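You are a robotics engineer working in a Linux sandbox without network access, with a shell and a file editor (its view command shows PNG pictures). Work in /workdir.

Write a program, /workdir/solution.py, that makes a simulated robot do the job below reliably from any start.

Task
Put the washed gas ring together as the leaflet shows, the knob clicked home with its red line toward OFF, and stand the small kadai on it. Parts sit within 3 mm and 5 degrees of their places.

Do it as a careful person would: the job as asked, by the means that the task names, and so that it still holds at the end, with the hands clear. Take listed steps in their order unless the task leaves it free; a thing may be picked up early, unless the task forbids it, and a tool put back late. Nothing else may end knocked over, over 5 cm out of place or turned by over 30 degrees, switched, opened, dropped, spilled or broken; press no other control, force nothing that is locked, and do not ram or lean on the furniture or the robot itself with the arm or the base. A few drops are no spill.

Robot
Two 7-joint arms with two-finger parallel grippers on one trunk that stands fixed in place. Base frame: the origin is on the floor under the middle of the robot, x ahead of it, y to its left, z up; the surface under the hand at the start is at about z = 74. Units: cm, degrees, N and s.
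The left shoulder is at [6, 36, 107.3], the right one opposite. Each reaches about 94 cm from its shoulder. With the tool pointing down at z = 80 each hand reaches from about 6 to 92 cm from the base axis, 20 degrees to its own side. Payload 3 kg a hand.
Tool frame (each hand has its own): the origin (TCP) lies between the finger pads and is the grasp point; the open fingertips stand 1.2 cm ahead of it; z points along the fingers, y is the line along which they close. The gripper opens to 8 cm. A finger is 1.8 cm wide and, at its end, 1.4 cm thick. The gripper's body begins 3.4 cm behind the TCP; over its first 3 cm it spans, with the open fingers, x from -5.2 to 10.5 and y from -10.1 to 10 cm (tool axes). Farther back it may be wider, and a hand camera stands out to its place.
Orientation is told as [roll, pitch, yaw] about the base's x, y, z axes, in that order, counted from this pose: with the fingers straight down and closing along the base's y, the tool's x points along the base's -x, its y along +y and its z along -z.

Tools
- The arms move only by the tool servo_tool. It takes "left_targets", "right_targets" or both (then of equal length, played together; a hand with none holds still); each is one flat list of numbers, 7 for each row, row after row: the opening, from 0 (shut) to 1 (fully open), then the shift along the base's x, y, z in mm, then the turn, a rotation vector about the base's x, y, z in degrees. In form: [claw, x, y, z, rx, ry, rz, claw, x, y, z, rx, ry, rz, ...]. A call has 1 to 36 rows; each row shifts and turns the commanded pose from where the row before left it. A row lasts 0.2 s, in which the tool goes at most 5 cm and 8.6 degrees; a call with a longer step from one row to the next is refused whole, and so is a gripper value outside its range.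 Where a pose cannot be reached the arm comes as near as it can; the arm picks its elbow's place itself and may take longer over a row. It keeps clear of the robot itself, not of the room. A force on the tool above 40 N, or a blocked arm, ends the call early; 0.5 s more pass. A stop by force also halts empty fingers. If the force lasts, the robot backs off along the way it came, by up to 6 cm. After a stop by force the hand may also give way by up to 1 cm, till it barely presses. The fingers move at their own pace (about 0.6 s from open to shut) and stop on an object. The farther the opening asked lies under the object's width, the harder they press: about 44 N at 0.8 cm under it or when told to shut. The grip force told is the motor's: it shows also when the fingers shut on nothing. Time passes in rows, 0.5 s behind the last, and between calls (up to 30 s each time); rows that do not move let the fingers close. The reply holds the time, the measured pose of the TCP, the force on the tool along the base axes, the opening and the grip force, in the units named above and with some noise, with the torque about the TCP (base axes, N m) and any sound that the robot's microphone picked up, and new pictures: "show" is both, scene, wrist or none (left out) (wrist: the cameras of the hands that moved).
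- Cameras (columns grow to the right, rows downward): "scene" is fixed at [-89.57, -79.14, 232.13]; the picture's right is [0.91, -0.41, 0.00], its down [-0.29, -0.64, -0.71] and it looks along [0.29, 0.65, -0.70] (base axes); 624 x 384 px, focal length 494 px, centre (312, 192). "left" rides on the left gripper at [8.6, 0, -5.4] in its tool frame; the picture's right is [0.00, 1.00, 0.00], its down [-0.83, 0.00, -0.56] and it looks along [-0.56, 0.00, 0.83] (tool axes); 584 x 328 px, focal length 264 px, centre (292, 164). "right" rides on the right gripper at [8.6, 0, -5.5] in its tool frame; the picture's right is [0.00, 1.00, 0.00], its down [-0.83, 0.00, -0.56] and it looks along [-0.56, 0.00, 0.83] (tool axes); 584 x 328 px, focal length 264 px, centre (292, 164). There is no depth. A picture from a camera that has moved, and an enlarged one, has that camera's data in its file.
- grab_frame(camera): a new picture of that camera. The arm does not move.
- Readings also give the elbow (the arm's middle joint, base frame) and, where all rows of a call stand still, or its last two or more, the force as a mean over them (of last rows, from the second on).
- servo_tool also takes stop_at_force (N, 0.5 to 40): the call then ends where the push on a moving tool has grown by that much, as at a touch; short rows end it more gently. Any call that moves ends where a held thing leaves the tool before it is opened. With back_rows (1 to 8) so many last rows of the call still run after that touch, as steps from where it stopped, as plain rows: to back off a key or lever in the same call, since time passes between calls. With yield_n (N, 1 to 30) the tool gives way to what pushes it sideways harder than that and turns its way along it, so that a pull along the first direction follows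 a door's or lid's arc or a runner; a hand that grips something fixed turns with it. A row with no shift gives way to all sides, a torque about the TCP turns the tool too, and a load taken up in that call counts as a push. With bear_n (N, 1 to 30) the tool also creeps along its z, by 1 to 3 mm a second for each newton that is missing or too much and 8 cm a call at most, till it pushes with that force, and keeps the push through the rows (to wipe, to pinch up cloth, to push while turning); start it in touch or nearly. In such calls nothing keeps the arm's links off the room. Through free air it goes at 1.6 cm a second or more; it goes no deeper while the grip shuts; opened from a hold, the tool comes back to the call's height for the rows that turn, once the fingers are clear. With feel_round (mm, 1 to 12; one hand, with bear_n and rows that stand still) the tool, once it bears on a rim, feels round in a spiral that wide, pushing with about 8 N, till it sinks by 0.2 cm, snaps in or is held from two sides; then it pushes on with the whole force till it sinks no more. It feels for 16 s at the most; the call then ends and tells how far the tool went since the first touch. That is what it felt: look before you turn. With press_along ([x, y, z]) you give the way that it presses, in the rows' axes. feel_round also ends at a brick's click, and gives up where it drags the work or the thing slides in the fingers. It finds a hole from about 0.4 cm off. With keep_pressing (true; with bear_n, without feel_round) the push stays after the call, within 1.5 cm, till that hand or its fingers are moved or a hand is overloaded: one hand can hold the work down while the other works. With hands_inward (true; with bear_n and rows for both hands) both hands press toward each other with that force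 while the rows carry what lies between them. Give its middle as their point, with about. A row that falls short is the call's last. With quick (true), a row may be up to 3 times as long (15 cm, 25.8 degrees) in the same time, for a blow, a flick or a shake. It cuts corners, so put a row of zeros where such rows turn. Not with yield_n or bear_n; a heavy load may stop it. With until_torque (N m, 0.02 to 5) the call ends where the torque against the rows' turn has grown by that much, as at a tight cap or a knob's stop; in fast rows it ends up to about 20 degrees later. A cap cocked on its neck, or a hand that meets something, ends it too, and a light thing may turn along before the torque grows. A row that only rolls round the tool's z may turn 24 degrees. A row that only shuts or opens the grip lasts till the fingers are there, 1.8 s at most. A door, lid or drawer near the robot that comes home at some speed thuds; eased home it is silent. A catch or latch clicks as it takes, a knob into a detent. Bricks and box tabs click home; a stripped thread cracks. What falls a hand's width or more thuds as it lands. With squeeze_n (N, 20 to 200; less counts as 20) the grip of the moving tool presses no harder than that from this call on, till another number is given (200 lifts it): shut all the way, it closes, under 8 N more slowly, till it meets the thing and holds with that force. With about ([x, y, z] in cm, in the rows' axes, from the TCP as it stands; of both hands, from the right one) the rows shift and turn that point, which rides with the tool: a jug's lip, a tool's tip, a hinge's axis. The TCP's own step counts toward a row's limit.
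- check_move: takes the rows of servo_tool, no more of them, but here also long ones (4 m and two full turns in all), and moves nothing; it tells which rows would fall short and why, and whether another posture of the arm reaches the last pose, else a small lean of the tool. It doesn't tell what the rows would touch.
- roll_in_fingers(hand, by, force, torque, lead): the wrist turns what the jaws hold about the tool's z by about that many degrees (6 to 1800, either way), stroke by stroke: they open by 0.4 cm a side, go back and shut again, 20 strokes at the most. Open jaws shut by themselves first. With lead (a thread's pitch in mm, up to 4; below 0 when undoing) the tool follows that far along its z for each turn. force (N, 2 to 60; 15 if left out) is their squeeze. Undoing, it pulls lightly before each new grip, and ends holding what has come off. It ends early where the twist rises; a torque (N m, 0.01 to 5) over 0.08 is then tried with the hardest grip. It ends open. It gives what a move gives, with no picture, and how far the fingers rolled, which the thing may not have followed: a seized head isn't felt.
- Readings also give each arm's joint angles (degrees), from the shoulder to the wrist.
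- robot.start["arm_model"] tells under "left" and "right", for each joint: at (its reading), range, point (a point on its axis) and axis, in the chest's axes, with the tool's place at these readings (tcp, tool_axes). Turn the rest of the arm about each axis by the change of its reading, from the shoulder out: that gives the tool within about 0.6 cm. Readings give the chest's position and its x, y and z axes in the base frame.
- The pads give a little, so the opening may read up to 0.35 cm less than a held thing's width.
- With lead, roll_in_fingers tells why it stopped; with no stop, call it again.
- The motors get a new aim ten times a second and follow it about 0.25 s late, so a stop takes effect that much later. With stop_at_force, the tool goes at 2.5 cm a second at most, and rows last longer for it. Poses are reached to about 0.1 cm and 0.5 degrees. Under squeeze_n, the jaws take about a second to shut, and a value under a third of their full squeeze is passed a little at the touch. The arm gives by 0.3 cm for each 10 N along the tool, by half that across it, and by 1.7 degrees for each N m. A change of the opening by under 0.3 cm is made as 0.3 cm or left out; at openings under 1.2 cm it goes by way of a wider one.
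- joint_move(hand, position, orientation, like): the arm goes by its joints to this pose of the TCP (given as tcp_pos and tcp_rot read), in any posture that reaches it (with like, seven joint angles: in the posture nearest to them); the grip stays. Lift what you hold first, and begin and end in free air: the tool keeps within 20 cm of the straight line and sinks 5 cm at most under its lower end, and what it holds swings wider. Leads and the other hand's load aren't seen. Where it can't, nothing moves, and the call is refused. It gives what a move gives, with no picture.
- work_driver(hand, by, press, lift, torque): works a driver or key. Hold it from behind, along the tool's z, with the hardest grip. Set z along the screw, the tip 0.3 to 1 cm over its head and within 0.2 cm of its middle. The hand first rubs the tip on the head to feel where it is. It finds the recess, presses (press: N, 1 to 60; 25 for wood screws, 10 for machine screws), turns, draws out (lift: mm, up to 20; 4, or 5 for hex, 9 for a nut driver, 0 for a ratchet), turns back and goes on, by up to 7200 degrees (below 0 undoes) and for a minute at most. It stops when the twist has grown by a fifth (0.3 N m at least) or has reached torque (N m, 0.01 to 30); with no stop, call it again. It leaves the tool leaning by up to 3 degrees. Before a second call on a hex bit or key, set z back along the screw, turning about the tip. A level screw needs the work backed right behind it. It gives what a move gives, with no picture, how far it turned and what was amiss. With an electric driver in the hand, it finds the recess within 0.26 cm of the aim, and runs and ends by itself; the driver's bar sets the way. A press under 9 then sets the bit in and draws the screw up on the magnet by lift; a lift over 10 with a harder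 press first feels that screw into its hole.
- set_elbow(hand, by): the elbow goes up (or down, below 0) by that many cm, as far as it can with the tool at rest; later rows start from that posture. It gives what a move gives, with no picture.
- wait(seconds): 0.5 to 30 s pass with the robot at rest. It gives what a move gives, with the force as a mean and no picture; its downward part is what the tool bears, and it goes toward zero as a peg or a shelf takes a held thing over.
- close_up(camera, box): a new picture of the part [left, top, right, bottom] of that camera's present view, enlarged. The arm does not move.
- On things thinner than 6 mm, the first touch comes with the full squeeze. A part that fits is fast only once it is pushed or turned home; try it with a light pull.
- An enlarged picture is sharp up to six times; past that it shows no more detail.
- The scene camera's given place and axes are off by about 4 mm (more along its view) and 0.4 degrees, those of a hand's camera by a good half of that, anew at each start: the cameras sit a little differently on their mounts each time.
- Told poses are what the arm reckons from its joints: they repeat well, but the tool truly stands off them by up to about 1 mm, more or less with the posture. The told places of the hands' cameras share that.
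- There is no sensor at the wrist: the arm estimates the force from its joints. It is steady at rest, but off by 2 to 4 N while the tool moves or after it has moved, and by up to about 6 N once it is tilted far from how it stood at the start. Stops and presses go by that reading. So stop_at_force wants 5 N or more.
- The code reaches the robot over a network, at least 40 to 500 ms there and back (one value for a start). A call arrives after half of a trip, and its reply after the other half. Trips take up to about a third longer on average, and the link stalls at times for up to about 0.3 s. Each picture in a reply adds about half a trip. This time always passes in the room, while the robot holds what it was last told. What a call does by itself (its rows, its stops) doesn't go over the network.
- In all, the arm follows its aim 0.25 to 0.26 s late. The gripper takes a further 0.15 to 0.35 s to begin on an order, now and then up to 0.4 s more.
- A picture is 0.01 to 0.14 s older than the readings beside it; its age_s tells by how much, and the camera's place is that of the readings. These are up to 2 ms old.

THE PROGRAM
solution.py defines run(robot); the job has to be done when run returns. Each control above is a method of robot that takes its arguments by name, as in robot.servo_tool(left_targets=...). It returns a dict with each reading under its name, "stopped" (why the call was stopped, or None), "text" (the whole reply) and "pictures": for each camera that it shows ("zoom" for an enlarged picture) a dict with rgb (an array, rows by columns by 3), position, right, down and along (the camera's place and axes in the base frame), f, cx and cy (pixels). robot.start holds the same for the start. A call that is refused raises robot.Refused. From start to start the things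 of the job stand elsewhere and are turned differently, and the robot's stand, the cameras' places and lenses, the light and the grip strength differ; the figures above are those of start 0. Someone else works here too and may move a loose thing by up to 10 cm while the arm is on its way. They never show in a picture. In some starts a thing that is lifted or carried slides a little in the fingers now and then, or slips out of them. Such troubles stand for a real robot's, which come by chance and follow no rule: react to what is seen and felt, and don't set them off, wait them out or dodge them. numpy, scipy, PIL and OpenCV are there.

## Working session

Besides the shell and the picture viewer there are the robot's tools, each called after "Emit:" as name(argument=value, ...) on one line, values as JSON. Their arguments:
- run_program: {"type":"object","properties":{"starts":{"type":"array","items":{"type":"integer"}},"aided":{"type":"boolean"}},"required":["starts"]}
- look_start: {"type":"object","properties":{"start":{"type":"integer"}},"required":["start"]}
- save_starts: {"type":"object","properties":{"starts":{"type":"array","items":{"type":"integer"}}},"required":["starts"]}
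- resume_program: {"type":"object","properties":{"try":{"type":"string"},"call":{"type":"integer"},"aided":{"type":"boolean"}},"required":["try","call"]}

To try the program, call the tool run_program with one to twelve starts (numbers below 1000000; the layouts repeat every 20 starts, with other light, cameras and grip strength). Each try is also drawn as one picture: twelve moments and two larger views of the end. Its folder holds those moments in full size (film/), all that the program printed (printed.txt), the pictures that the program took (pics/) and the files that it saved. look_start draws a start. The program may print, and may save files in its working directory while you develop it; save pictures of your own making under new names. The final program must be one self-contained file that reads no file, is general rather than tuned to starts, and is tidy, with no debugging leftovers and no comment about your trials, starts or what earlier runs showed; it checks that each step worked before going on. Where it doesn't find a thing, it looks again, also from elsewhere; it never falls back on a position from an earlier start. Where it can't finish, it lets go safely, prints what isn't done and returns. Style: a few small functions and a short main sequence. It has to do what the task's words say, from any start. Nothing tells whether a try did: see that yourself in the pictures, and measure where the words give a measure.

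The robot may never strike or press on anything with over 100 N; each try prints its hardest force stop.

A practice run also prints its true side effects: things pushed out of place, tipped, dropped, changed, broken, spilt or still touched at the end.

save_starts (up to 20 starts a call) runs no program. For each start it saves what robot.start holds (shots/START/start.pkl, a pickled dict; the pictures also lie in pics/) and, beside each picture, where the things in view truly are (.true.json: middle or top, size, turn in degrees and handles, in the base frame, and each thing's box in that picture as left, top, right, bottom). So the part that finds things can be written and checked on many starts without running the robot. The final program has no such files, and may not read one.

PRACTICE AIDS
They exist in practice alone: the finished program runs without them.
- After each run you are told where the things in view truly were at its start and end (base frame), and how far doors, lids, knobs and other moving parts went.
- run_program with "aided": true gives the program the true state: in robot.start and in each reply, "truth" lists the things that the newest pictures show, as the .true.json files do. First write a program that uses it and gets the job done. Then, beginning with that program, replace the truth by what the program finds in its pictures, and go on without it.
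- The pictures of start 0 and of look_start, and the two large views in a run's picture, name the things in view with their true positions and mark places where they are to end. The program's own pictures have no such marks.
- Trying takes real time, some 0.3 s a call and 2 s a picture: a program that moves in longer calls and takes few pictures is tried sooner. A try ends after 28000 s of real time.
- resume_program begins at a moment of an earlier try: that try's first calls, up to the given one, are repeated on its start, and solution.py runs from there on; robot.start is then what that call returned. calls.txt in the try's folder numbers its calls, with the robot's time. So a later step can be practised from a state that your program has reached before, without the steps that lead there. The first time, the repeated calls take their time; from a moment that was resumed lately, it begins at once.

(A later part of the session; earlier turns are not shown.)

```bash
cd /workdir; sed -n 420,830p solution.py
```

```text
    def moved(change):
        return pivot @ pose(*change) @ inv(pivot) @ guess

    def misfit(change, matches, reach):
        place = moved(change)
        miss = np.concatenate([weight * ((picture.pixels(apply(place, edges[:, 0])) - found) * normal).sum(1)
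                               for (picture, edges), (found, normal, weight) in zip(views, matches)])
        return np.r_[miss / np.sqrt(np.hypot(1, miss * 5 / reach)), change / slack]

    for reach in (4, 3, 2) if views else ():
        matches = [picture.nearest_edges(apply(moved(change), edges), reach) for picture, edges in views]
        change = least_squares(misfit, change, method="lm", max_nfev=60, args=(matches, reach)).x
    return moved(change)


def measure(pictures, shape, guess, others, slack, spread=None, pivot=None, least=0.1, coloured=True):
    """A score for how well the pictures show the shape about the guess, and its pose there."""
    views = views_of(pictures, shape, guess, others, "edges")
    if spread and views:
        guess = climb(views, guess, spread, pivot)
    views = views_of(pictures, shape, guess, others)
    if sum(len(edges) for _, edges in views) < least * len(shape.sharp):
        return 0, guess
    place, colours = fit(views, guess, slack, pivot), []
    coloured &= abs(place[2, 2]) > 0.6      # a face that stands on edge mirrors the tray
    for picture, patch in views_of(pictures, shape, place, others, "patch"):
        face = shape.face(place, picture.eye)
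        if coloured and len(patch) > 0.7 * len(face.patch):
            colours.append(picture.colour_match(face, place[None])[0])
    return (agreement(views, place[None])[0] * max(colours, default=1) if views else 0), place


def likely_places(picture, shape, edges, places, before=None):
    """The few places at which the picture best shows these edges of the shape, and the one before did not."""
    for some in (edges[::len(edges) // 12], edges):
        scores = picture.agreement(some, places) - (before.agreement(some, places).clip(0) if before else 0)
        scores *= picture.colour_match(shape, places)
        best = np.argsort(scores)[-3000:]
        scores, places = scores[best], places[best]
    return spaced(scores, places, 5)


def spaced(scores, places, count):
    """The best few of the places that lie at least 2 cm apart, each with its score."""
    scores, places, best = np.array(scores), np.array(places), []
    while len(best) < count and scores.max(initial=0) > 0.1:
        best.append((scores.max(), places[scores.argmax()]))
        scores[norm(places[:, :2, 3] - best[-1][1][:2, 3], axis=1) < 2] = 0
    return best


def best_turn(picture, shape, place):
    if not shape.face(place, picture.eye).period:
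        return place
    places = place @ np.array([pose(yaw=yaw) for yaw in span(shape.period / 2, shape.period / 600)])
    return places[(picture.agreement(shape.edges, places) * picture.colour_match(shape, places)).argmax()]


def best_of(sightings):
    return max(sightings, key=itemgetter(0), default=(0, None))


# ---------------------------------------------------------------- the hands
# A hand's frame has its origin at the TCP, z toward the wrist and the camera on the side of -x.

CAMERA_MOUNT = pose(-8.55, 0, 5.44, pitch=-34.2) @ pose(roll=180, yaw=90)
FINGER_EDGES = np.vstack([line(ends[:3], ends[3:], 14) for ends in [
    (-0.857, 1.405, -1.037, -0.85, 1.424, 0.333), (-0.833, 0.944, -0.995, -0.84, 0.943, 0.322),
    (-0.862, 0.8, 0.477, 0.648, 0.798, 0.483), (0.814, 0.654, 0.493, 0.783, -0.064, 0.488),
    (0.896, 0.004, 0.51, 0.913, 0.001, -0.263), (-0.747, 0.827, -1.158, -0.719, 0.016, -1.161),
    (-0.85, 1.541, 0.446, -0.94, 2.107, 1.425), (0.941, 0.808, 0.481, 0.981, 1.054, 0.908)]])
BODY = [block(-2.2, 2.2, -10.3, 10.3, 3.4, 11), block(-11.2, -2, -1.9, 1.9, 4.9, 10), block(2, 5.4, -1.9, 1.9, 4.6, 9)]
SHOULDER, WRIST, STIFFNESS = (6, 36, 107.3), 20.7, 33
ARM_FOLD, ARM_REACH = 26, 70        # how near to the shoulder and how far from it the wrist gets
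CLEAR = 3                           # how far back the fingers are clear of a part


def fingers(width):
    return [block(-1, 1, side * (width / 2 + inner), side * (width / 2 + outer), bottom, top) for side in (-1, 1)
            for inner, outer, bottom, top in ((0, 1.5, -1.2, 0.5), (0.7, 2.7, 0.5, 3.5))]


class Setback(Exception):
    """Something did not go as meant; the step may be tried again."""


class Hand:
    def __init__(self, robot, name):
        self.robot, self.name = robot, name
        self.side = 1 if name == "left" else -1
        self.shoulder = np.multiply(SHOULDER, (1, self.side, 1))
        self.read(robot.start)
        self.opening, self.mount = 8, CAMERA_MOUNT
        self.way_back = None        # while it holds a part: its pose for putting that down
        self.calibrate(robot.start["pictures"][name])

    def read(self, reply):
        self.pose = pose(*reply[self.name + "_tcp_pos"], *reply[self.name + "_tcp_rot"])
        self.force = np.array(reply[self.name + "_force"])
        self.width = reply[self.name + "_grip_width"]
        return reply

    def calibrate(self, data):
        """Finds where the camera truly sits from how it sees the fingers."""
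        edges = FINGER_EDGES + [0, self.width / 2, 0]
        edges = np.vstack([edges, edges * [1, -1, 1]])
        picture, shifts = Picture(data, self.mount), grid(span(0.8, 0.05), span(0.8, 0.05), span(1, 0.1))
        places = shifted(pose(), shifts @ self.mount[:3, :3].T)
        guess = places[picture.agreement(edges, places).argmax()]
        self.mount = inv(fit([(picture, edges)], guess, (0.3, 0.3, 0.3, 0.05, 0.05, 0.5), self.mount)) @ self.mount

    def bearing(self, place):
        """The yaw at which the wrist is in the middle of its range there."""
        return bearing_of(place[:2, 3] - self.shoulder[:2]) - 45 * self.side

    def twist(self, place):
        return wrap(yaw_of(place) - self.bearing(place))

    def wrist(self, place):
        """Where the wrist is then, from the shoulder."""
        return apply(place, (0, 0, WRIST)) - self.shoulder

    def stretch(self, place):
        x, y, z = self.wrist(place)
        return np.hypot(np.hypot(x, y) - 8.8, z)

    def figures(self, place):
        roll, pitch, _ = Rotation.from_matrix(place[:3, :3]).as_euler("xyz", degrees=True)
        return np.r_[place[:3, 3], roll, pitch, self.bearing(place) + self.twist(place)]

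    def rows(self, start, end, shares):
        """Rows through these shares of the way, turning as the wrist's range allows."""
        start, end = self.figures(start), self.figures(end)
        way = [pose(*(start + share * (end - start))) for share in shares]
        return [[self.opening / 8, *10 * (b[:3, 3] - a[:3, 3]),
                 *Rotation.from_matrix(b[:3, :3] @ a[:3, :3].T).as_rotvec(degrees=True)] for a, b in zip(way, way[1:])]

    def targets(self, rows):
        return {self.name + "_targets": np.ravel(rows).tolist()}

    def can_reach(self, places):
        rows = [row for a, b in zip([self.pose, *places], places) for row in self.rows(a, b, np.linspace(0, 1, 4))]
        return "every row is in reach" in self.robot.check_move(**self.targets(rows))["text"]

    def play(self, rows, **options):
        for first in range(0, len(rows), 36):
            reply = self.read(self.robot.servo_tool(**self.targets(rows[first:first + 36]), **options))
            if self.way_back is not None and (self.width < 0.15 or "left the tool" in (reply["stopped"] or "")):
                self.way_back = None
                raise Setback("the part has slipped out of the fingers")
            if reply["stopped"]:
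                break
        return reply

    def move(self, target, pace=3.0):
        """Goes smoothly through free air, at about pace cm a row."""
        change = self.figures(target) - self.figures(self.pose)
        time = np.linspace(0, 1, 3 + int(max(norm(change[:3]) / pace, abs(change[3:]).sum() / 5.4)))
        reply = self.play(self.rows(self.pose, target, [*(time * time * (3 - 2 * time)), 1]))
        if reply["stopped"] or distance(self.pose, target) > 1.5:
            raise Setback(f"the {self.name} hand did not arrive: {reply['stopped'] or 'out of reach'}")

    def travel(self, target, height):
        """Goes up to the height, over to the target and down to it; a short way it goes straight."""
        change = self.figures(target) - self.figures(self.pose)
        if norm(change[:2]) > 2 or abs(change[3:]).sum() > 15:
            if self.pose[2, 3] < height - 1:
                self.move(raised(self.pose, height - self.pose[2, 3]))
            if target[2, 3] < height - 1:
                self.move(raised(target, height - target[2, 3]))
        self.move(target)

    def feel(self, target, pace, short=0.0):
        """Goes slowly, stopping at a touch; says whether it got to within short of the target."""
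        for _ in range(3):
            count = 2 + int(distance(self.pose, target) / pace)
            stopped = self.play(self.rows(self.pose, target, np.linspace(0, 1, count)), stop_at_force=7)["stopped"]
            if not stopped or distance(self.pose, target) < short:
                break
        return distance(self.pose, target) < short

    def open_to(self, opening):
        self.opening = min(opening, 8)
        self.play([[self.opening / 8, 0, 0, 0, 0, 0, 0]] * 2)

    def draw_back(self, length, pace=3.0):
        self.move(self.pose @ pose(z=length), pace)

    def let_go(self, opening):
        """Opens the fingers and draws them just clear."""
        self.way_back = None
        self.open_to(opening)
        self.draw_back(CLEAR, pace=0.7)

    def look(self):
        data = self.robot.grab_frame(camera=self.name)["pictures"][self.name]
        return Picture(data, self.pose @ self.mount, [(fingers(self.width), self.pose)])

    def close_up(self, picture, points):
        """An enlarged picture of where these points show."""
        pixels, size = picture.pixels(points), np.array(picture.rgb.shape[1::-1])
        middle = (pixels.min(0) + pixels.max(0)) / 2
        half = size / 2 * np.clip(((np.ptp(pixels, axis=0) + 30) / size).max(), 0.3, 1)
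        middle = np.clip(middle, half, size - half)
        box = np.r_[middle - half, middle + half].round().astype(int).tolist()
        data = self.robot.close_up(camera=self.name, box=box)["pictures"]["zoom"]
        return Picture(data, picture.camera, picture.fingers)

    def park(self):
        """Goes up and aside; by the joints if the wrist has wound itself up."""
        place = pose(34, 56 * self.side, 110)
        try:
            if distance(self.pose, place) > 3:
                self.travel(place, 103)
        except Setback:
            self.read(self.robot.joint_move(hand=self.name, position=place[:3, 3].tolist(), orientation=[0, 0, 0],
                                            like=self.robot.start[self.name + "_joint angles"]))


def other_than(hand, hands):
    return hands[hands[0] is hand]


# ---------------------------------------------------------------- what is where

STILL_THERE, LIKELY, SEEN, CERTAIN = 0.27, 0.31, 0.35, 0.45     # scores that a sighting needs
VIEWPOINTS = [{"left": (53, 42), "right": (53, -14)}, {"left": (68, 30), "right": (66, -8)},
              {"left": (40, 20), "right": (42, -34)}, {"left": (58, 60), "right": (64, -34)}]
SEARCH_ORDER = [POT_REST, DRIP_TRAY, KADAI, FLAME_RING, KNOB, BASE, TOP]
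LEVEL = (0.5, 0.5, 0.01, 0.02, 0.02, 0.5)
SHIFTED = (0.5, 0.5, 0.01, 0.02, 0.02, 0.02)
TURNED = (0.01, 0.3, 0.01, 0.02, 0.02, 6)
FREE = (0.3, 0.3, 0.3, 1, 1, 2)
HELD = (0.2, 0.04, 0.2, 0.3, 1, 0.3)
TUMBLED = (0.3, 0.3, 0.3, 3, 3, 2)
SPREAD = {LEVEL: (0.6, 0.6, 0, 0, 0, 0.3), FREE: (0.8, 0.8, 0.3, 3, 3, 4), HELD: (0.7, 0.1, 0.8, 0.6, 10, 0.5),
          TUMBLED: (0.3, 0.3, 0.3, 10, 10, 4)}


class Table:
    """The places of the stove and the loose parts, as last seen."""

    def __init__(self):
        self.stove, self.places, self.trays = copy(STOVE), {}, []
        self.first_pictures = []
        self.burners = []       # the sightings of the stove's burner, as long as they agree
        self.vacated = []       # free, flat places from which parts were taken
        self.bumps = []         # points at which the fingers met something

    def seat(self, step, like):
        """The pose of the part on its seat, turned as nearly like this place as the leaflet allows."""
        seat = self.places[self.stove] @ step.seat
        turn = yaw_of(like) - yaw_of(seat)
        return upright(seat @ pose(yaw=turn - wrap(turn, step.part.period) if step.part.period else turn))

    def mark_fitted(self, step):
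        self.bumps = []
        self.stove.attach(step.part, inv(self.places[self.stove]) @ self.seat(step, self.places.pop(step.part)))

    def others(self, shape):
        """The bodies of all but the shape."""
        return [body for other, place in self.places.items() if other is not shape for body in other.bodies_at(place)]

    def obstacles(self, shape):
        """Points on the edges of all but the shape."""
        things = [apply(place, other.points) for other, place in self.places.items() if other is not shape]
        rims = [apply(place, rectangle(x - inset, y - inset, TRAY_RIM)[:, 0])
                for place, x, y in self.trays for inset in (0, 0.6)]
        return np.vstack(things + rims + self.bumps)

    def top(self, but=None):
        """The height of the highest thing."""
        return self.obstacles(but)[:, 2].max()

    def level(self, points):
        """The height of what a thing would stand on at these points."""
        level = np.full(len(points), TABLE_Z)
        for place, x, y in self.trays:
            level[(abs(apply(inv(place), points)[:, :2]) < (x, y)).all(1)] = TABLE_Z + TRAY_FLOOR
        if self.stove in self.places:
            level[side_gap(np.array(CASE), apply(inv(self.places[self.stove]), points)) < 0] = PLATE_Z
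        return level

    def standing_places(self, picture, shape, middle, reach):
        """Places in view, round the middle, where the shape could stand on the table, the stove or its seat."""
        steps = span(reach, min(1.6 * picture.pixel_size(pose(*middle, TABLE_Z)), 0.3))
        points = grid(steps, steps) + (*middle, 0)
        points[:, 2] = PLATE_Z if shape is self.stove else self.level(points)
        for seat in [self.seat(step, pose()) for step in STEPS if step.part is shape and self.stove in self.places]:
            points[norm(points[:, :2] - seat[:2, 3], axis=1) < 0.7 * shape.radius, 2] = seat[2, 3]
        leaflet = max((place[0, 3] + max(x, y) + 2 for place, x, y in self.trays), default=np.inf)
        return shifted(pose(), points[picture.shows(points) & (points[:, 0] < leaflet)])

    def taken(self, shape, place):
        """Whether the middle of another thing is there."""
        middles = [apply(where, (*BURNER, 0) if other is self.stove else (0, 0, 0))
                   for other, where in self.places.items() if other is not shape]
        return any(norm(middle[:2] - place[:2, 3]) < 3 for middle in middles)

    def search(self, picture, shape, middle, reach):
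        """The best sighting of the shape standing within reach of the middle."""
        places = self.standing_places(picture, shape, middle, reach)
        guesses = likely_places(picture, shape, shape.circles, places) if len(places) else []
        guesses = [best_turn(picture, shape, guess) for _, guess in guesses if not self.taken(shape, guess)]
        return best_of(measure([picture], shape, guess, self.others(shape), LEVEL, least=0.45) for guess in guesses)

    def note(self, pictures, shapes):
        """Notes the places of those shapes that the pictures show standing."""
        for shape in shapes:
            sightings = [self.search(picture, shape, picture.eye[:2], 50) for picture in pictures]
            sightings = [(score - distance(place, picture.camera) / 250, place)     # a nearer camera sees better
                         for (score, place), picture in zip(sightings, pictures) if score > SEEN]
            if sightings:
                self.places[shape] = best_of(sightings)[1]

    def survey(self, hands):
        """Looks for the trays, the stove and the parts from above, from further places as long as one is missing."""
        shapes = [self.stove, *SEARCH_ORDER]
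        for pictures in overviews(hands):
            self.first_pictures += pictures
            if len(self.trays) < 2:
                self.trays = find_trays(self.first_pictures)
            self.note(pictures, [shape for shape in shapes if shape not in self.places])
            if len(self.places) == len(shapes):
                break

    def sharpen(self, hand, picture, shape, guess, slack, pivot=None):
        """Measures the shape once more, in an enlarged picture."""
        enlarged = [hand.close_up(picture, apply(guess, edges[:, 0]))
                    for _, edges in views_of([picture], shape, guess, self.others(shape))]
        views = views_of(enlarged, shape, guess, self.others(shape))
        place = fit(views, guess, slack, pivot)
        if slack is FREE and tilt_of(place) < 2.5:
            place = fit(views, upright(place), LEVEL)
            if shape is KNOB:       # the direction of its line alone tells its turn best
                place = pose(*place[:3, 3], yaw=yaw_of(fit([(view, RED_LINE) for view, _ in views], place, TURNED)))
        self.places[shape] = place
        return place

    def refine(self, hand, picture, shape, slack=FREE):
        """Measures the shape anew where it was; says whether it is there."""
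        before, others = self.places[shape], self.others(shape)
        sightings = [measure([picture], shape, before, others, slack, spread) for spread in (None, SPREAD[slack])]
        score, place = max(sightings, key=lambda sighting: sighting[0] - 0.15 * distance(sighting[1], before))
        if shape.period and shape is not self.stove and tilt_of(place) < 50:
            turned = measure([picture], shape, best_turn(picture, shape, place), others, slack, SPREAD[slack])
            score, place = best_of([(score, place), turned])
        if score > STILL_THERE:
            self.sharpen(hand, picture, shape, place, slack)
        return score > STILL_THERE

    def find_again(self, hand, picture, shape, slack=FREE):
        """Measures the shape anew where it was, or else near there."""
        if not self.refine(hand, picture, shape, slack):
            score, place = self.search(picture, shape, self.places[shape][:2, 3], 12)
            if score < SEEN:
                raise Setback(f"the {shape.name} is not where it was")
            self.sharpen(hand, picture, shape, place, slack)
        return self.places[shape]

    def find_spindle(self, hand, picture):
        """Corrects the stove's place by the marks round its spindle alone, which are true enough for a close fit."""
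        stove = self.places[self.stove]
        edges = picture.visible(np.vstack([DOT, WASHER]), self.stove, stove, self.others(self.stove))
        if len(edges) > 10:
            views = [(hand.close_up(picture, apply(stove, edges[:, 0])), edges)]
            places = shifted(stove, grid(span(0.9, 0.03), span(0.9, 0.03)))
            self.places[self.stove] = fit(views, places[agreement(views, places).argmax()], SHIFTED)

    def find_seat(self, hand, picture, step, like):
        """Measures the stove anew; gives the part's pose on its seat."""
        burner = self.find_again(hand, picture, self.stove, LEVEL) @ pose(*BURNER)
        self.burners = [earlier for earlier in self.burners if distance(earlier, burner) < 0.8] + [burner]
        if step.part is KNOB:
            self.find_spindle(hand, picture)
        elif step.part.radius > 8:      # nothing guides these, and the burner showed best while it was bare
            self.places[self.stove] = upright(np.mean(self.burners[:3], axis=0)) @ inv(pose(*BURNER))
        return self.seat(step, like)

    def find_in_hand(self, hand, picture, shape, held):
        """The pose of the part in the hand, which may have slid from where it was held."""
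        guess, others = hand.pose @ held, self.others(shape)
        score, place = best_of(measure([picture], shape, guess, others, HELD, spread, hand.pose, coloured=False)
                               for spread in (None, SPREAD[HELD]))
        if score < STILL_THERE:
            raise Setback(f"the {shape.name} is not seen in the hand")
        now = inv(self.sharpen(hand, picture, shape, place, HELD, hand.pose)) @ hand.pose
        if shape is KADAI:      # its handles may be out of view, but the fingers stay on the same spot of its wall
            now = pose(yaw=bearing_of(inv(held)[:2, 3]) - bearing_of(now[:2, 3])) @ now
        return inv(now)


def overviews(hands):
    """Pictures from high above, from one pair of viewpoints after another."""
    for viewpoints in VIEWPOINTS:
        for hand in hands:
            if hand.pose[2, 3] < 102:
                hand.park()
        for hand in hands:
            hand.opening = 8
            hand.travel(pose(*viewpoints[hand.name], 113.5, pitch=25), 110)
        yield [hand.look() for hand in hands]


def find_trays(pictures):
    """The drying trays: the pose of each, half its length and half its width."""
    xs, ys = np.arange(10, 100, 0.25), np.arange(-70, 95, 0.25)
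    points = grid(xs, ys, [TABLE_Z + TRAY_RIM]).reshape(len(ys), len(xs), 3)
    mask = np.max([cv2.remap(tray_colour(picture.rgb), np.float32(picture.pixels(points)), None, cv2.INTER_LINEAR)
                   for picture in pictures], axis=0) > 0.6
```

```bash
cd /workdir; sed -n 830,1219p solution.py
```

```text
                   for picture in pictures], axis=0) > 0.6
    mask = cv2.morphologyEx(np.uint8(mask), cv2.MORPH_OPEN, np.ones((3, 3)))
    boxes = [cv2.minAreaRect(np.float32(points[contour[:, 0, 1], contour[:, 0, 0], :2]))
             for contour in cv2.findContours(mask, cv2.RETR_EXTERNAL, cv2.CHAIN_APPROX_SIMPLE)[0]]
    return [(pose(*middle, TABLE_Z, yaw=angle), size[0] / 2, size[1] / 2)
            for middle, size, angle in boxes if min(size) > 15]


# ---------------------------------------------------------------- finding a part that was lost

def new_patches(picture, before, part, places):
    """For each place, how much more a patch of the part's size stands out there than it did before."""
    size = 0.6 * part.radius / picture.pixel_size(pose(*picture.eye[:2], TABLE_Z))
    now, then = (norm(cv2.GaussianBlur(soft, (0, 0), size) - cv2.GaussianBlur(soft, (0, 0), 2 * size), axis=2)
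                 for soft in (picture.soft, before.soft))
    return map_coordinates((now - then).T, picture.pixels(places[:, :3, 3]).T, order=1) / 8


def likely_spots(table, pictures, part):
    """The few points at which pictures from above most likely show the part, lying any way."""
    sightings, above = [], (0, 0, 100)
    stove = table.places[table.stove]
    burner = stove @ pose(*BURNER)
    for picture, before in zip(pictures, table.first_pictures):
        sightings.append(table.search(picture, part, picture.eye[:2], 50))
        floor = table.standing_places(picture, part, picture.eye[:2], 50)
        floor = floor[~hidden(floor[:, :3, 3] + (0, 0, 1), picture.eye, [CASE], stove, 0)]
        apart = raised(floor[norm(floor[:, :2, 3] - burner[:2, 3], axis=1) > 16], 1)
        sightings += spaced(new_patches(picture, before, part, apart), apart, 1)
        for lie in part.lies(30) if len(floor) else ():
            edges = part.face(lie, above).circles
            edges = edges[~hidden(apply(lie, edges[:, 0]), above, *part.bodies_at(lie)[0], -0.03)]
            places = floor @ raised(lie, -part.lowest(lie))
            for score, place in likely_places(picture, part.underside or part, edges, places, before):
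                # parts on edge, and those among the many edges round the burner, are easily seen where there are none
                trust = (0.6 + 0.4 * abs(lie[2, 2])) * (1 if distance(place, burner) > 10 else 0.7)
                sightings.append((score * trust, place))
    sightings = [(score, place @ pose(z=part.waist)) for score, place in sightings if score > 0.2]
    return [pose(*place[:3, 3]) for _, place in spaced(*zip(*sightings), 4)] if sightings else []


def ways_round(hand, spot, up):
    """Sets of three poses from which the hand sees the spot; near its shoulder they lean outward."""
    back, out = 0.67 * up - 5, hand.wrist(spot)[:2]
    lean = np.degrees(max(0, ARM_FOLD + 1 + back - norm(out)) / (up + WRIST))
    over = spot @ pose(pitch=lean, yaw=bearing_of(out)) @ pose(z=up)
    return [[over @ pose(yaw=turn * hand.side) @ pose(x=-back) for turn in turns]
            for turns in ((45, -35, -115), (75, 25, -25), (-45, -95, -145))]


def look_round(hands, table, part, spot):
    """Pictures of the spot from three sides, plain and enlarged; none if no hand gets round it."""
    height = max(table.top() + 4, spot[2, 3] + 2 * part.radius + 4)
    pictures, enlarged = [], []
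    for hand in sorted(hands, key=lambda hand: hand.stretch(spot)):
        other_than(hand, hands).park()
        for place in next(filter(hand.can_reach, ways_round(hand, spot, height - spot[2, 3])), ()):
            hand.travel(place, height)
            pictures.append(hand.look())
            enlarged.append(hand.close_up(pictures[-1], apply(spot, ring(part.radius + 1, 0)[:, 0])))
        if pictures:
            break
    return pictures, enlarged


def own_agreement(views, part, places):
    """The agreement less what straight edges give, which pass for circles on edge but go on beyond the part."""
    axis = places[0, :3, 2]
    aside = pose(yaw=bearing_of(axis)) @ pose(y=2.2 * part.radius)
    beyond = np.mean([agreement(views, pose(*way * aside[:3, 3]) @ places).clip(0) for way in (-1, 1)], axis=0)
    return agreement(views, places) - norm(axis[:2]) * beyond


def measure_lying(pictures, table, part, guess):
    """A score for how well the pictures show the part lying about the guess, and its pose there."""
    score, place = measure(pictures, part, guess, table.others(part), TUMBLED, SPREAD[TUMBLED], least=0.9)
    views = views_of(pictures, part, place, table.others(part))
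    if not views or part.lowest(place) < table.level(place[None, :3, 3])[0] - 0.5:
        return 0, place
    return min(score, own_agreement(views, part, place[None])[0]), place


def sight_lying(pictures, enlarged, table, part, spot):
    """The best sighting of the part near the spot, lying any way."""
    shifts, others, guesses = grid(*[span(1.8, 0.2)] * 3), table.others(part), []
    shifts = shifts[spot[2, 3] + shifts[:, 2] > table.level(spot[:3, 3] + shifts)]
    for lie in part.lies(22.5):
        views = views_of(pictures, part, spot @ lie, others, "circles")
        if views:
            places = shifted(spot @ lie, shifts)
            scores = own_agreement([(picture, edges[::len(edges) // 20 + 1]) for picture, edges in views], part, places)
            guesses.append((scores.max(), places[scores.argmax()]))
    guesses = [best_turn(pictures[1], part, place) for _, place in sorted(guesses, key=itemgetter(0))[-12:]]
    score, place = best_of(measure_lying(pictures, table, part, guess) for guess in guesses)
    if score > LIKELY and part.underside:
        place = max((fit(views_of(enlarged, part, guess, others), guess, TUMBLED)
                     for guess in (place, place @ pose(z=2 * part.waist, roll=180))),
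                    key=lambda place: sum(len(edges) * (picture.agreement(edges, place[None])[0] - 0.2)
                                          for picture, edges in views_of(enlarged, part, place, others)))
    return score, place


def track_down(hands, table, part):
    """Looks from above for the stove and a part that was lost, then closely wherever the part may lie."""
    examined = []
    for pictures in overviews(hands):
        table.note(pictures, [table.stove])
        best = 0, None
        for spot in likely_spots(table, pictures, part) if table.stove in table.places else ():
            if best[0] < CERTAIN and all(distance(spot, other) > 1.2 for other in examined):
                examined.append(spot)
                best = best_of([best, sight_lying(*look_round(hands, table, part, spot), table, part, spot)])
        if best[0] > LIKELY:
            table.places[part] = best[1]
            return


# ---------------------------------------------------------------- choosing a grip

def gaps(place, opening, points):
    """How far the nearer of the points lie from the way of a hand that comes down to this place."""
    points = apply(inv(place), points)
    points = points[(points[:, 2] > -3) & (norm(points[:, :2], axis=1) < 14)]
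    return np.min([np.maximum(side_gap(solid, points), solid[6] - points[:, 2])
                   for solid in np.array(BODY + fingers(opening))], axis=0)


def strain(hand, place, opening, obstacles):
    """How awkward it is for the hand to work at this place."""
    tight = 1.2 - gaps(place, opening, obstacles).min(initial=1.2)
    near, far = max(0, ARM_FOLD - norm(hand.wrist(place)[:2])), max(0, hand.stretch(place) - ARM_REACH + 12)
    twist = hand.twist(place)
    turned = (twist / 110) ** 6 + ((twist - 45 * hand.side) / 150) ** 2 + (tilt_of(place) / 25) ** 2
    return 15 * tight ** 3 + 10 * near + 0.05 * far ** 2 + turned


def ways_to_take(hand, table, step):
    """The easiest grips, each with its effort; where room is short they are shallower or lean aside."""
    place, obstacles, grips = table.places[step.part], table.obstacles(step.part), []
    obstacles = obstacles[norm(obstacles - place[:3, 3], axis=1) < 16 + step.part.radius]
    floor = grid(span(14, 1), span(14, 1)) + place[:3, 3]
    floor[:, 2] = table.level(floor) - 0.9
    for grip, shallower, lean in product(step.grips, np.linspace(0, step.leeway, 3), span(30, 15)):
        grip = grip @ pose(z=shallower - 1.2, pitch=lean) @ pose(z=1.2)
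        pick = place @ grip
        if tilt_of(pick) > 55:
            continue
        in_the_way = sum((gaps(pick, width, points) < 0).sum() for width, points in (
            (step.opening, obstacles), (step.width, obstacles), (step.opening, floor + (0, 0, 0.8)),
            (step.width + 0.5, apply(raised(place, 0.2), step.part.points))))
        effort = strain(hand, pick, step.opening, np.vstack([obstacles, floor])) + 40 * shallower + abs(lean) / 3
        effort += 100 * in_the_way ** 0.3 + norm(hand.figures(pick) - hand.figures(hand.pose)) ** 0.5 / 10
        grips.append((effort, grip))
    return sorted(grips, key=itemgetter(0))[:40]


def ways_to_carry(hand, table, step):
    """The easiest ways for this hand to take the part to its seat: effort, hand, grip and seat."""
    place, obstacles = table.places[step.part], table.obstacles(step.part)
    seats = [table.places[table.stove] @ step.seat @ pose(yaw=turn) for turn in range(0, 360, step.part.period or 30)]
    for effort, grip in ways_to_take(hand, table, step):
        turns = [abs(hand.figures(seat @ grip)[5] - hand.figures(place @ grip)[5]) for seat in seats]
        yield from sorted(((effort + turn / 100 + strain(hand, seat @ grip, step.opening, obstacles), hand, grip, seat)
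                           for seat, turn in zip(seats, turns)), key=itemgetter(0))[:2]


def choose_grip(hands, table, step):
    """The hand, its pose on the part, and the part's pose on its seat; the other hand is parked."""
    ways = [way for hand in hands for way in ways_to_carry(hand, table, step)]
    for _, hand, grip, seat in sorted(ways, key=itemgetter(0)):
        other_than(hand, hands).park()
        pick, put = table.places[step.part] @ grip, seat @ grip
        if hand.can_reach([pick @ pose(z=step.hover), pick, raised(pick, 12), put @ pose(*step.peek), put]):
            return hand, grip, seat
    raise Setback(f"no hand reaches both the {step.part.name} and its place")


# ---------------------------------------------------------------- fitting one part

def approach(hands, table, step):
    """Brings a hand over the part, following it if it is moved; gives the hand, its grip and the seat."""
    for _ in range(6):
        hand, grip, seat = choose_grip(hands, table, step)
        hand.opening, before = step.opening, table.places[step.part]
        hand.travel(before @ grip @ pose(z=step.hover), table.top() + 4)
        change = inv(before) @ table.find_again(hand, hand.look(), step.part)
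        if norm(change[:3, 3]) < 0.5 and abs(yaw_of(change)) < 5 and tilt_of(change) < 5:
            return hand, grip, seat
    raise Setback(f"the {step.part.name} is not seen steadily")


def grasp(hand, step, way_back):
    """Shuts the fingers on the part; way_back is the hand's pose for putting it down again."""
    hand.open_to(0)
    if abs(hand.width - step.width) > 0.3:
        raise Setback(f"the fingers did not close on the {step.part.name}")
    hand.way_back = way_back


def reach_in(hand, table, target, pace):
    """Feels its way to the target; a touch short of it is noted as an obstacle."""
    if not hand.feel(target, pace, short=0.4):
        tips = [ring(0.4, -1, 0, side * (hand.opening / 2 + 0.7))[:, 0] for side in (-1, 1)]
        table.bumps.append(apply(hand.pose, np.vstack(tips)))
        raise Setback("something is in the way of the hand")


def pick_up(hand, table, step, grip):
    """Takes the part; gives its pose in the hand."""
    place = table.places[step.part]
    reach_in(hand, table, place @ grip @ pose(z=3.5), 0.5)
    if not table.refine(hand, hand.look(), step.part) or distance(table.places[step.part], place) > 0.4:
        raise Setback(f"the {step.part.name} has been moved")
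    place[:3, 3] = table.places[step.part][:3, 3]       # its turn was seen better from farther back
    reach_in(hand, table, place @ grip, 0.25)
    grasp(hand, step, hand.pose)
    if tilt_of(place) < 3 and place[2, 3] < TABLE_Z + 1:
        table.vacated.append(upright(place))
    hand.move(raised(hand.pose, 2), pace=0.5)
    held = table.find_in_hand(hand, hand.look(), step.part, inv(grip))
    hand.draw_back(CLEAR)
    return held


def line_up(hand, table, step, seat, held):
    """Brings the part over its seat by sight; gives the hand's pose for seating it, and its pose in the hand."""
    for _ in range(3):
        hanging = hand.pose[2, 3] - step.part.lowest(hand.pose @ held)
        hand.travel(seat @ inv(held) @ pose(*step.peek), table.top(step.part) + 2 + hanging)
        picture = hand.look()
        held = table.find_in_hand(hand, picture, step.part, held)
        seat, expected = table.find_seat(hand, picture, step, seat), seat
        if distance(seat, expected) < 1:
            break
    hand.move(raised(seat @ inv(held), 3.2))
    held = table.find_in_hand(hand, hand.look(), step.part, held)
    return seat @ inv(held), held


def press_home(hand, limit):
    """Pushes down by little steps till there is a click; says whether there was one."""
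    at_rest = hand.force[2]
    for _ in range(20):
        clicked = hand.play([[0, 0, 0, -1.2, 0, 0, 0]]).get("heard")
        if clicked or hand.force[2] - at_rest > limit:
            break
    hand.move(raised(hand.pose, max(0, hand.force[2] - at_rest) / STIFFNESS))
    return bool(clicked)


def set_down(hand, step, target):
    """Lowers the part onto its seat; says whether it went home."""
    if not step.press:
        return all(hand.feel(raised(target, z), 0.2, short=0.35) for z in (2, 1, -0.05))
    if not all(hand.feel(raised(target, z), 0.2, short=0.4) for z in (2, 1)):
        return False
    if not hand.feel(raised(target, 0.3), 0.2, short=0.4):      # it stands on the tip of its spindle
        hand.play([[hand.opening / 8, 0, 0, 0, 0, 0, 0]], bear_n=8, feel_round=4)
    return hand.pose[2, 3] - target[2, 3] < 0.7 and press_home(hand, step.press)


def off_seat(hand, table, step):
    """Looks at the part; gives its pose in the frame of its seat."""
    place = table.find_again(hand, hand.look(), step.part)
    return inv(table.seat(step, place)) @ place


def is_seated(hand, table, step):
    """Draws the hand back from the part and looks how it sits."""
    close = [off_seat(hand, table, step)] if step.part is KADAI else []     # from afar its wall passes for its rim
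    hand.draw_back(step.hover - CLEAR)
    error = off_seat(hand, table, step)
    shifts = [norm(seen[:2, 3]) for seen in (*close, error)]
    centred = max(shifts) < 0.5 and (step.press or shifts[0] < 0.22)        # what has clicked sits on its spindle
    return centred and -0.4 < error[2, 3] < 0.28 and tilt_of(error) < 3.5 and abs(yaw_of(error)) < 4.5


def fit_part(hands, table, step):
    """One try at taking the part to its seat; says whether it sits right."""
    hand, grip, seat = approach(hands, table, step)
    held = pick_up(hand, table, step, grip)
    for _ in range(3):
        target, held = line_up(hand, table, step, seat, held)
        if set_down(hand, step, target):
            break
        hand.move(raised(hand.pose, 3))
    else:
        raise Setback(f"the {step.part.name} does not go onto its seat")
    table.places[step.part] = upright(hand.pose @ held)
    hand.let_go(step.opening)
    return is_seated(hand, table, step)


def free_hands(hands, table, step):
    """Puts down what a hand still holds, where it came from or else right below, and takes the hands clear."""
    for hand in sorted(hands, key=lambda hand: hand.way_back is not None):
        if hand.way_back is not None:
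            with suppress(Setback):
                hand.travel(raised(hand.way_back, 3), hand.way_back[2, 3] + table.top(step.part) - TABLE_Z + 2)
        if hand.way_back is not None:
            hand.feel(raised(hand.pose, hand.way_back[2, 3] - hand.pose[2, 3]), 0.2)
        if hand.pose[2, 3] < 102:
            with suppress(Setback):
                hand.let_go(max(step.opening, hand.width + 1))
                hand.draw_back(5)
            hand.park()


# ---------------------------------------------------------------- righting a part that has fallen over

def free_place(hand, table, step, grip):
    """The easiest pose for the hand to stand the part where one stood before."""
    if not table.vacated:
        raise Setback(f"there is no free place for the {step.part.name}")
    obstacles = table.obstacles(step.part)
    return min((place @ pose(yaw=yaw) @ grip for place in table.vacated for yaw in range(0, 360, 15)),
               key=lambda place: strain(hand, place, step.opening, obstacles))


def hand_over(giver, taker, table, step, held):
    """Passes the part from one hand to the other, face to face, which turns it over."""
    giver.travel(pose(48, 0, 100, roll=-90 * giver.side) @ pose(yaw=45), 100)
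    held = table.find_in_hand(giver, giver.look(), step.part, held)
    grip = pose(z=step.grips[0][2, 3])
    target = giver.pose @ held @ grip @ pose(yaw=yaw_of(inv(held)) + 90)
    taker.opening = step.opening
    for back in (14, 3):
        taker.move(target @ pose(z=back))
    if not taker.feel(target, 0.25, short=0.4):
        raise Setback("the hands did not meet")
    grasp(taker, step, free_place(taker, table, step, grip))
    giver.let_go(giver.width + 1.5)
    giver.draw_back(7)
    giver.park()


def set_upright(hands, table, step):
    """Stands a part that lies upside down or on its edge on its foot."""
    part, place = step.part, table.places[step.part]
    upside_down = tilt_of(place) > 130
    turn = pose(roll=180) @ pose(z=0.95) if upside_down else pose(pitch=60)
    grips = [pose(z=part.waist, yaw=yaw) @ turn for yaw in range(0, 360, 10)]
    taking = Step(part, inv(table.places[table.stove]) @ place, grips, 2 * part.radius - 0.1, 2 * part.radius + 1.4)
    hand, grip, _ = approach(hands, table, taking)
    held = pick_up(hand, table, taking, grip)
    if upside_down:
        giver, hand = hand, other_than(hand, hands)
        hand_over(giver, hand, table, step, held)
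    else:
        hand.way_back = free_place(hand, table, taking, pose(z=2, pitch=50))
    table.places[part] = min(table.vacated, key=lambda place: distance(place, hand.way_back))
    free_hands(hands, table, step)


# ---------------------------------------------------------------- the job

def do_step(hands, table, step):
    """Fits one part, looking for it anew after each setback; says whether it sits right."""
    for _ in range(10):
        try:
            if not table.first_pictures:
                table.survey(hands)
            if step.part not in table.places:
                free_hands(hands, table, step)
                track_down(hands, table, step.part)
            if step.part not in table.places or table.stove not in table.places:
                return False
            if tilt_of(table.places[step.part]) > 50:
                set_upright(hands, table, step)
            if fit_part(hands, table, step):
                table.mark_fitted(step)
                return True
        except (Setback, hands[0].robot.Refused) as setback:
            print(setback)
            table.places.pop(step.part, None)
    return False


def run(robot):
    hands, table, to_do = [Hand(robot, "left"), Hand(robot, "right")], Table(), list(STEPS)
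    while to_do and do_step(hands, table, to_do[0]):
        to_do.pop(0)
    try:
        if to_do:
            print("Not done:", ", ".join(step.part.name for step in to_do))
            free_hands(hands, table, to_do[0])
        for hand in hands:
            hand.park()
    except (Setback, robot.Refused) as setback:
        print(setback)
```

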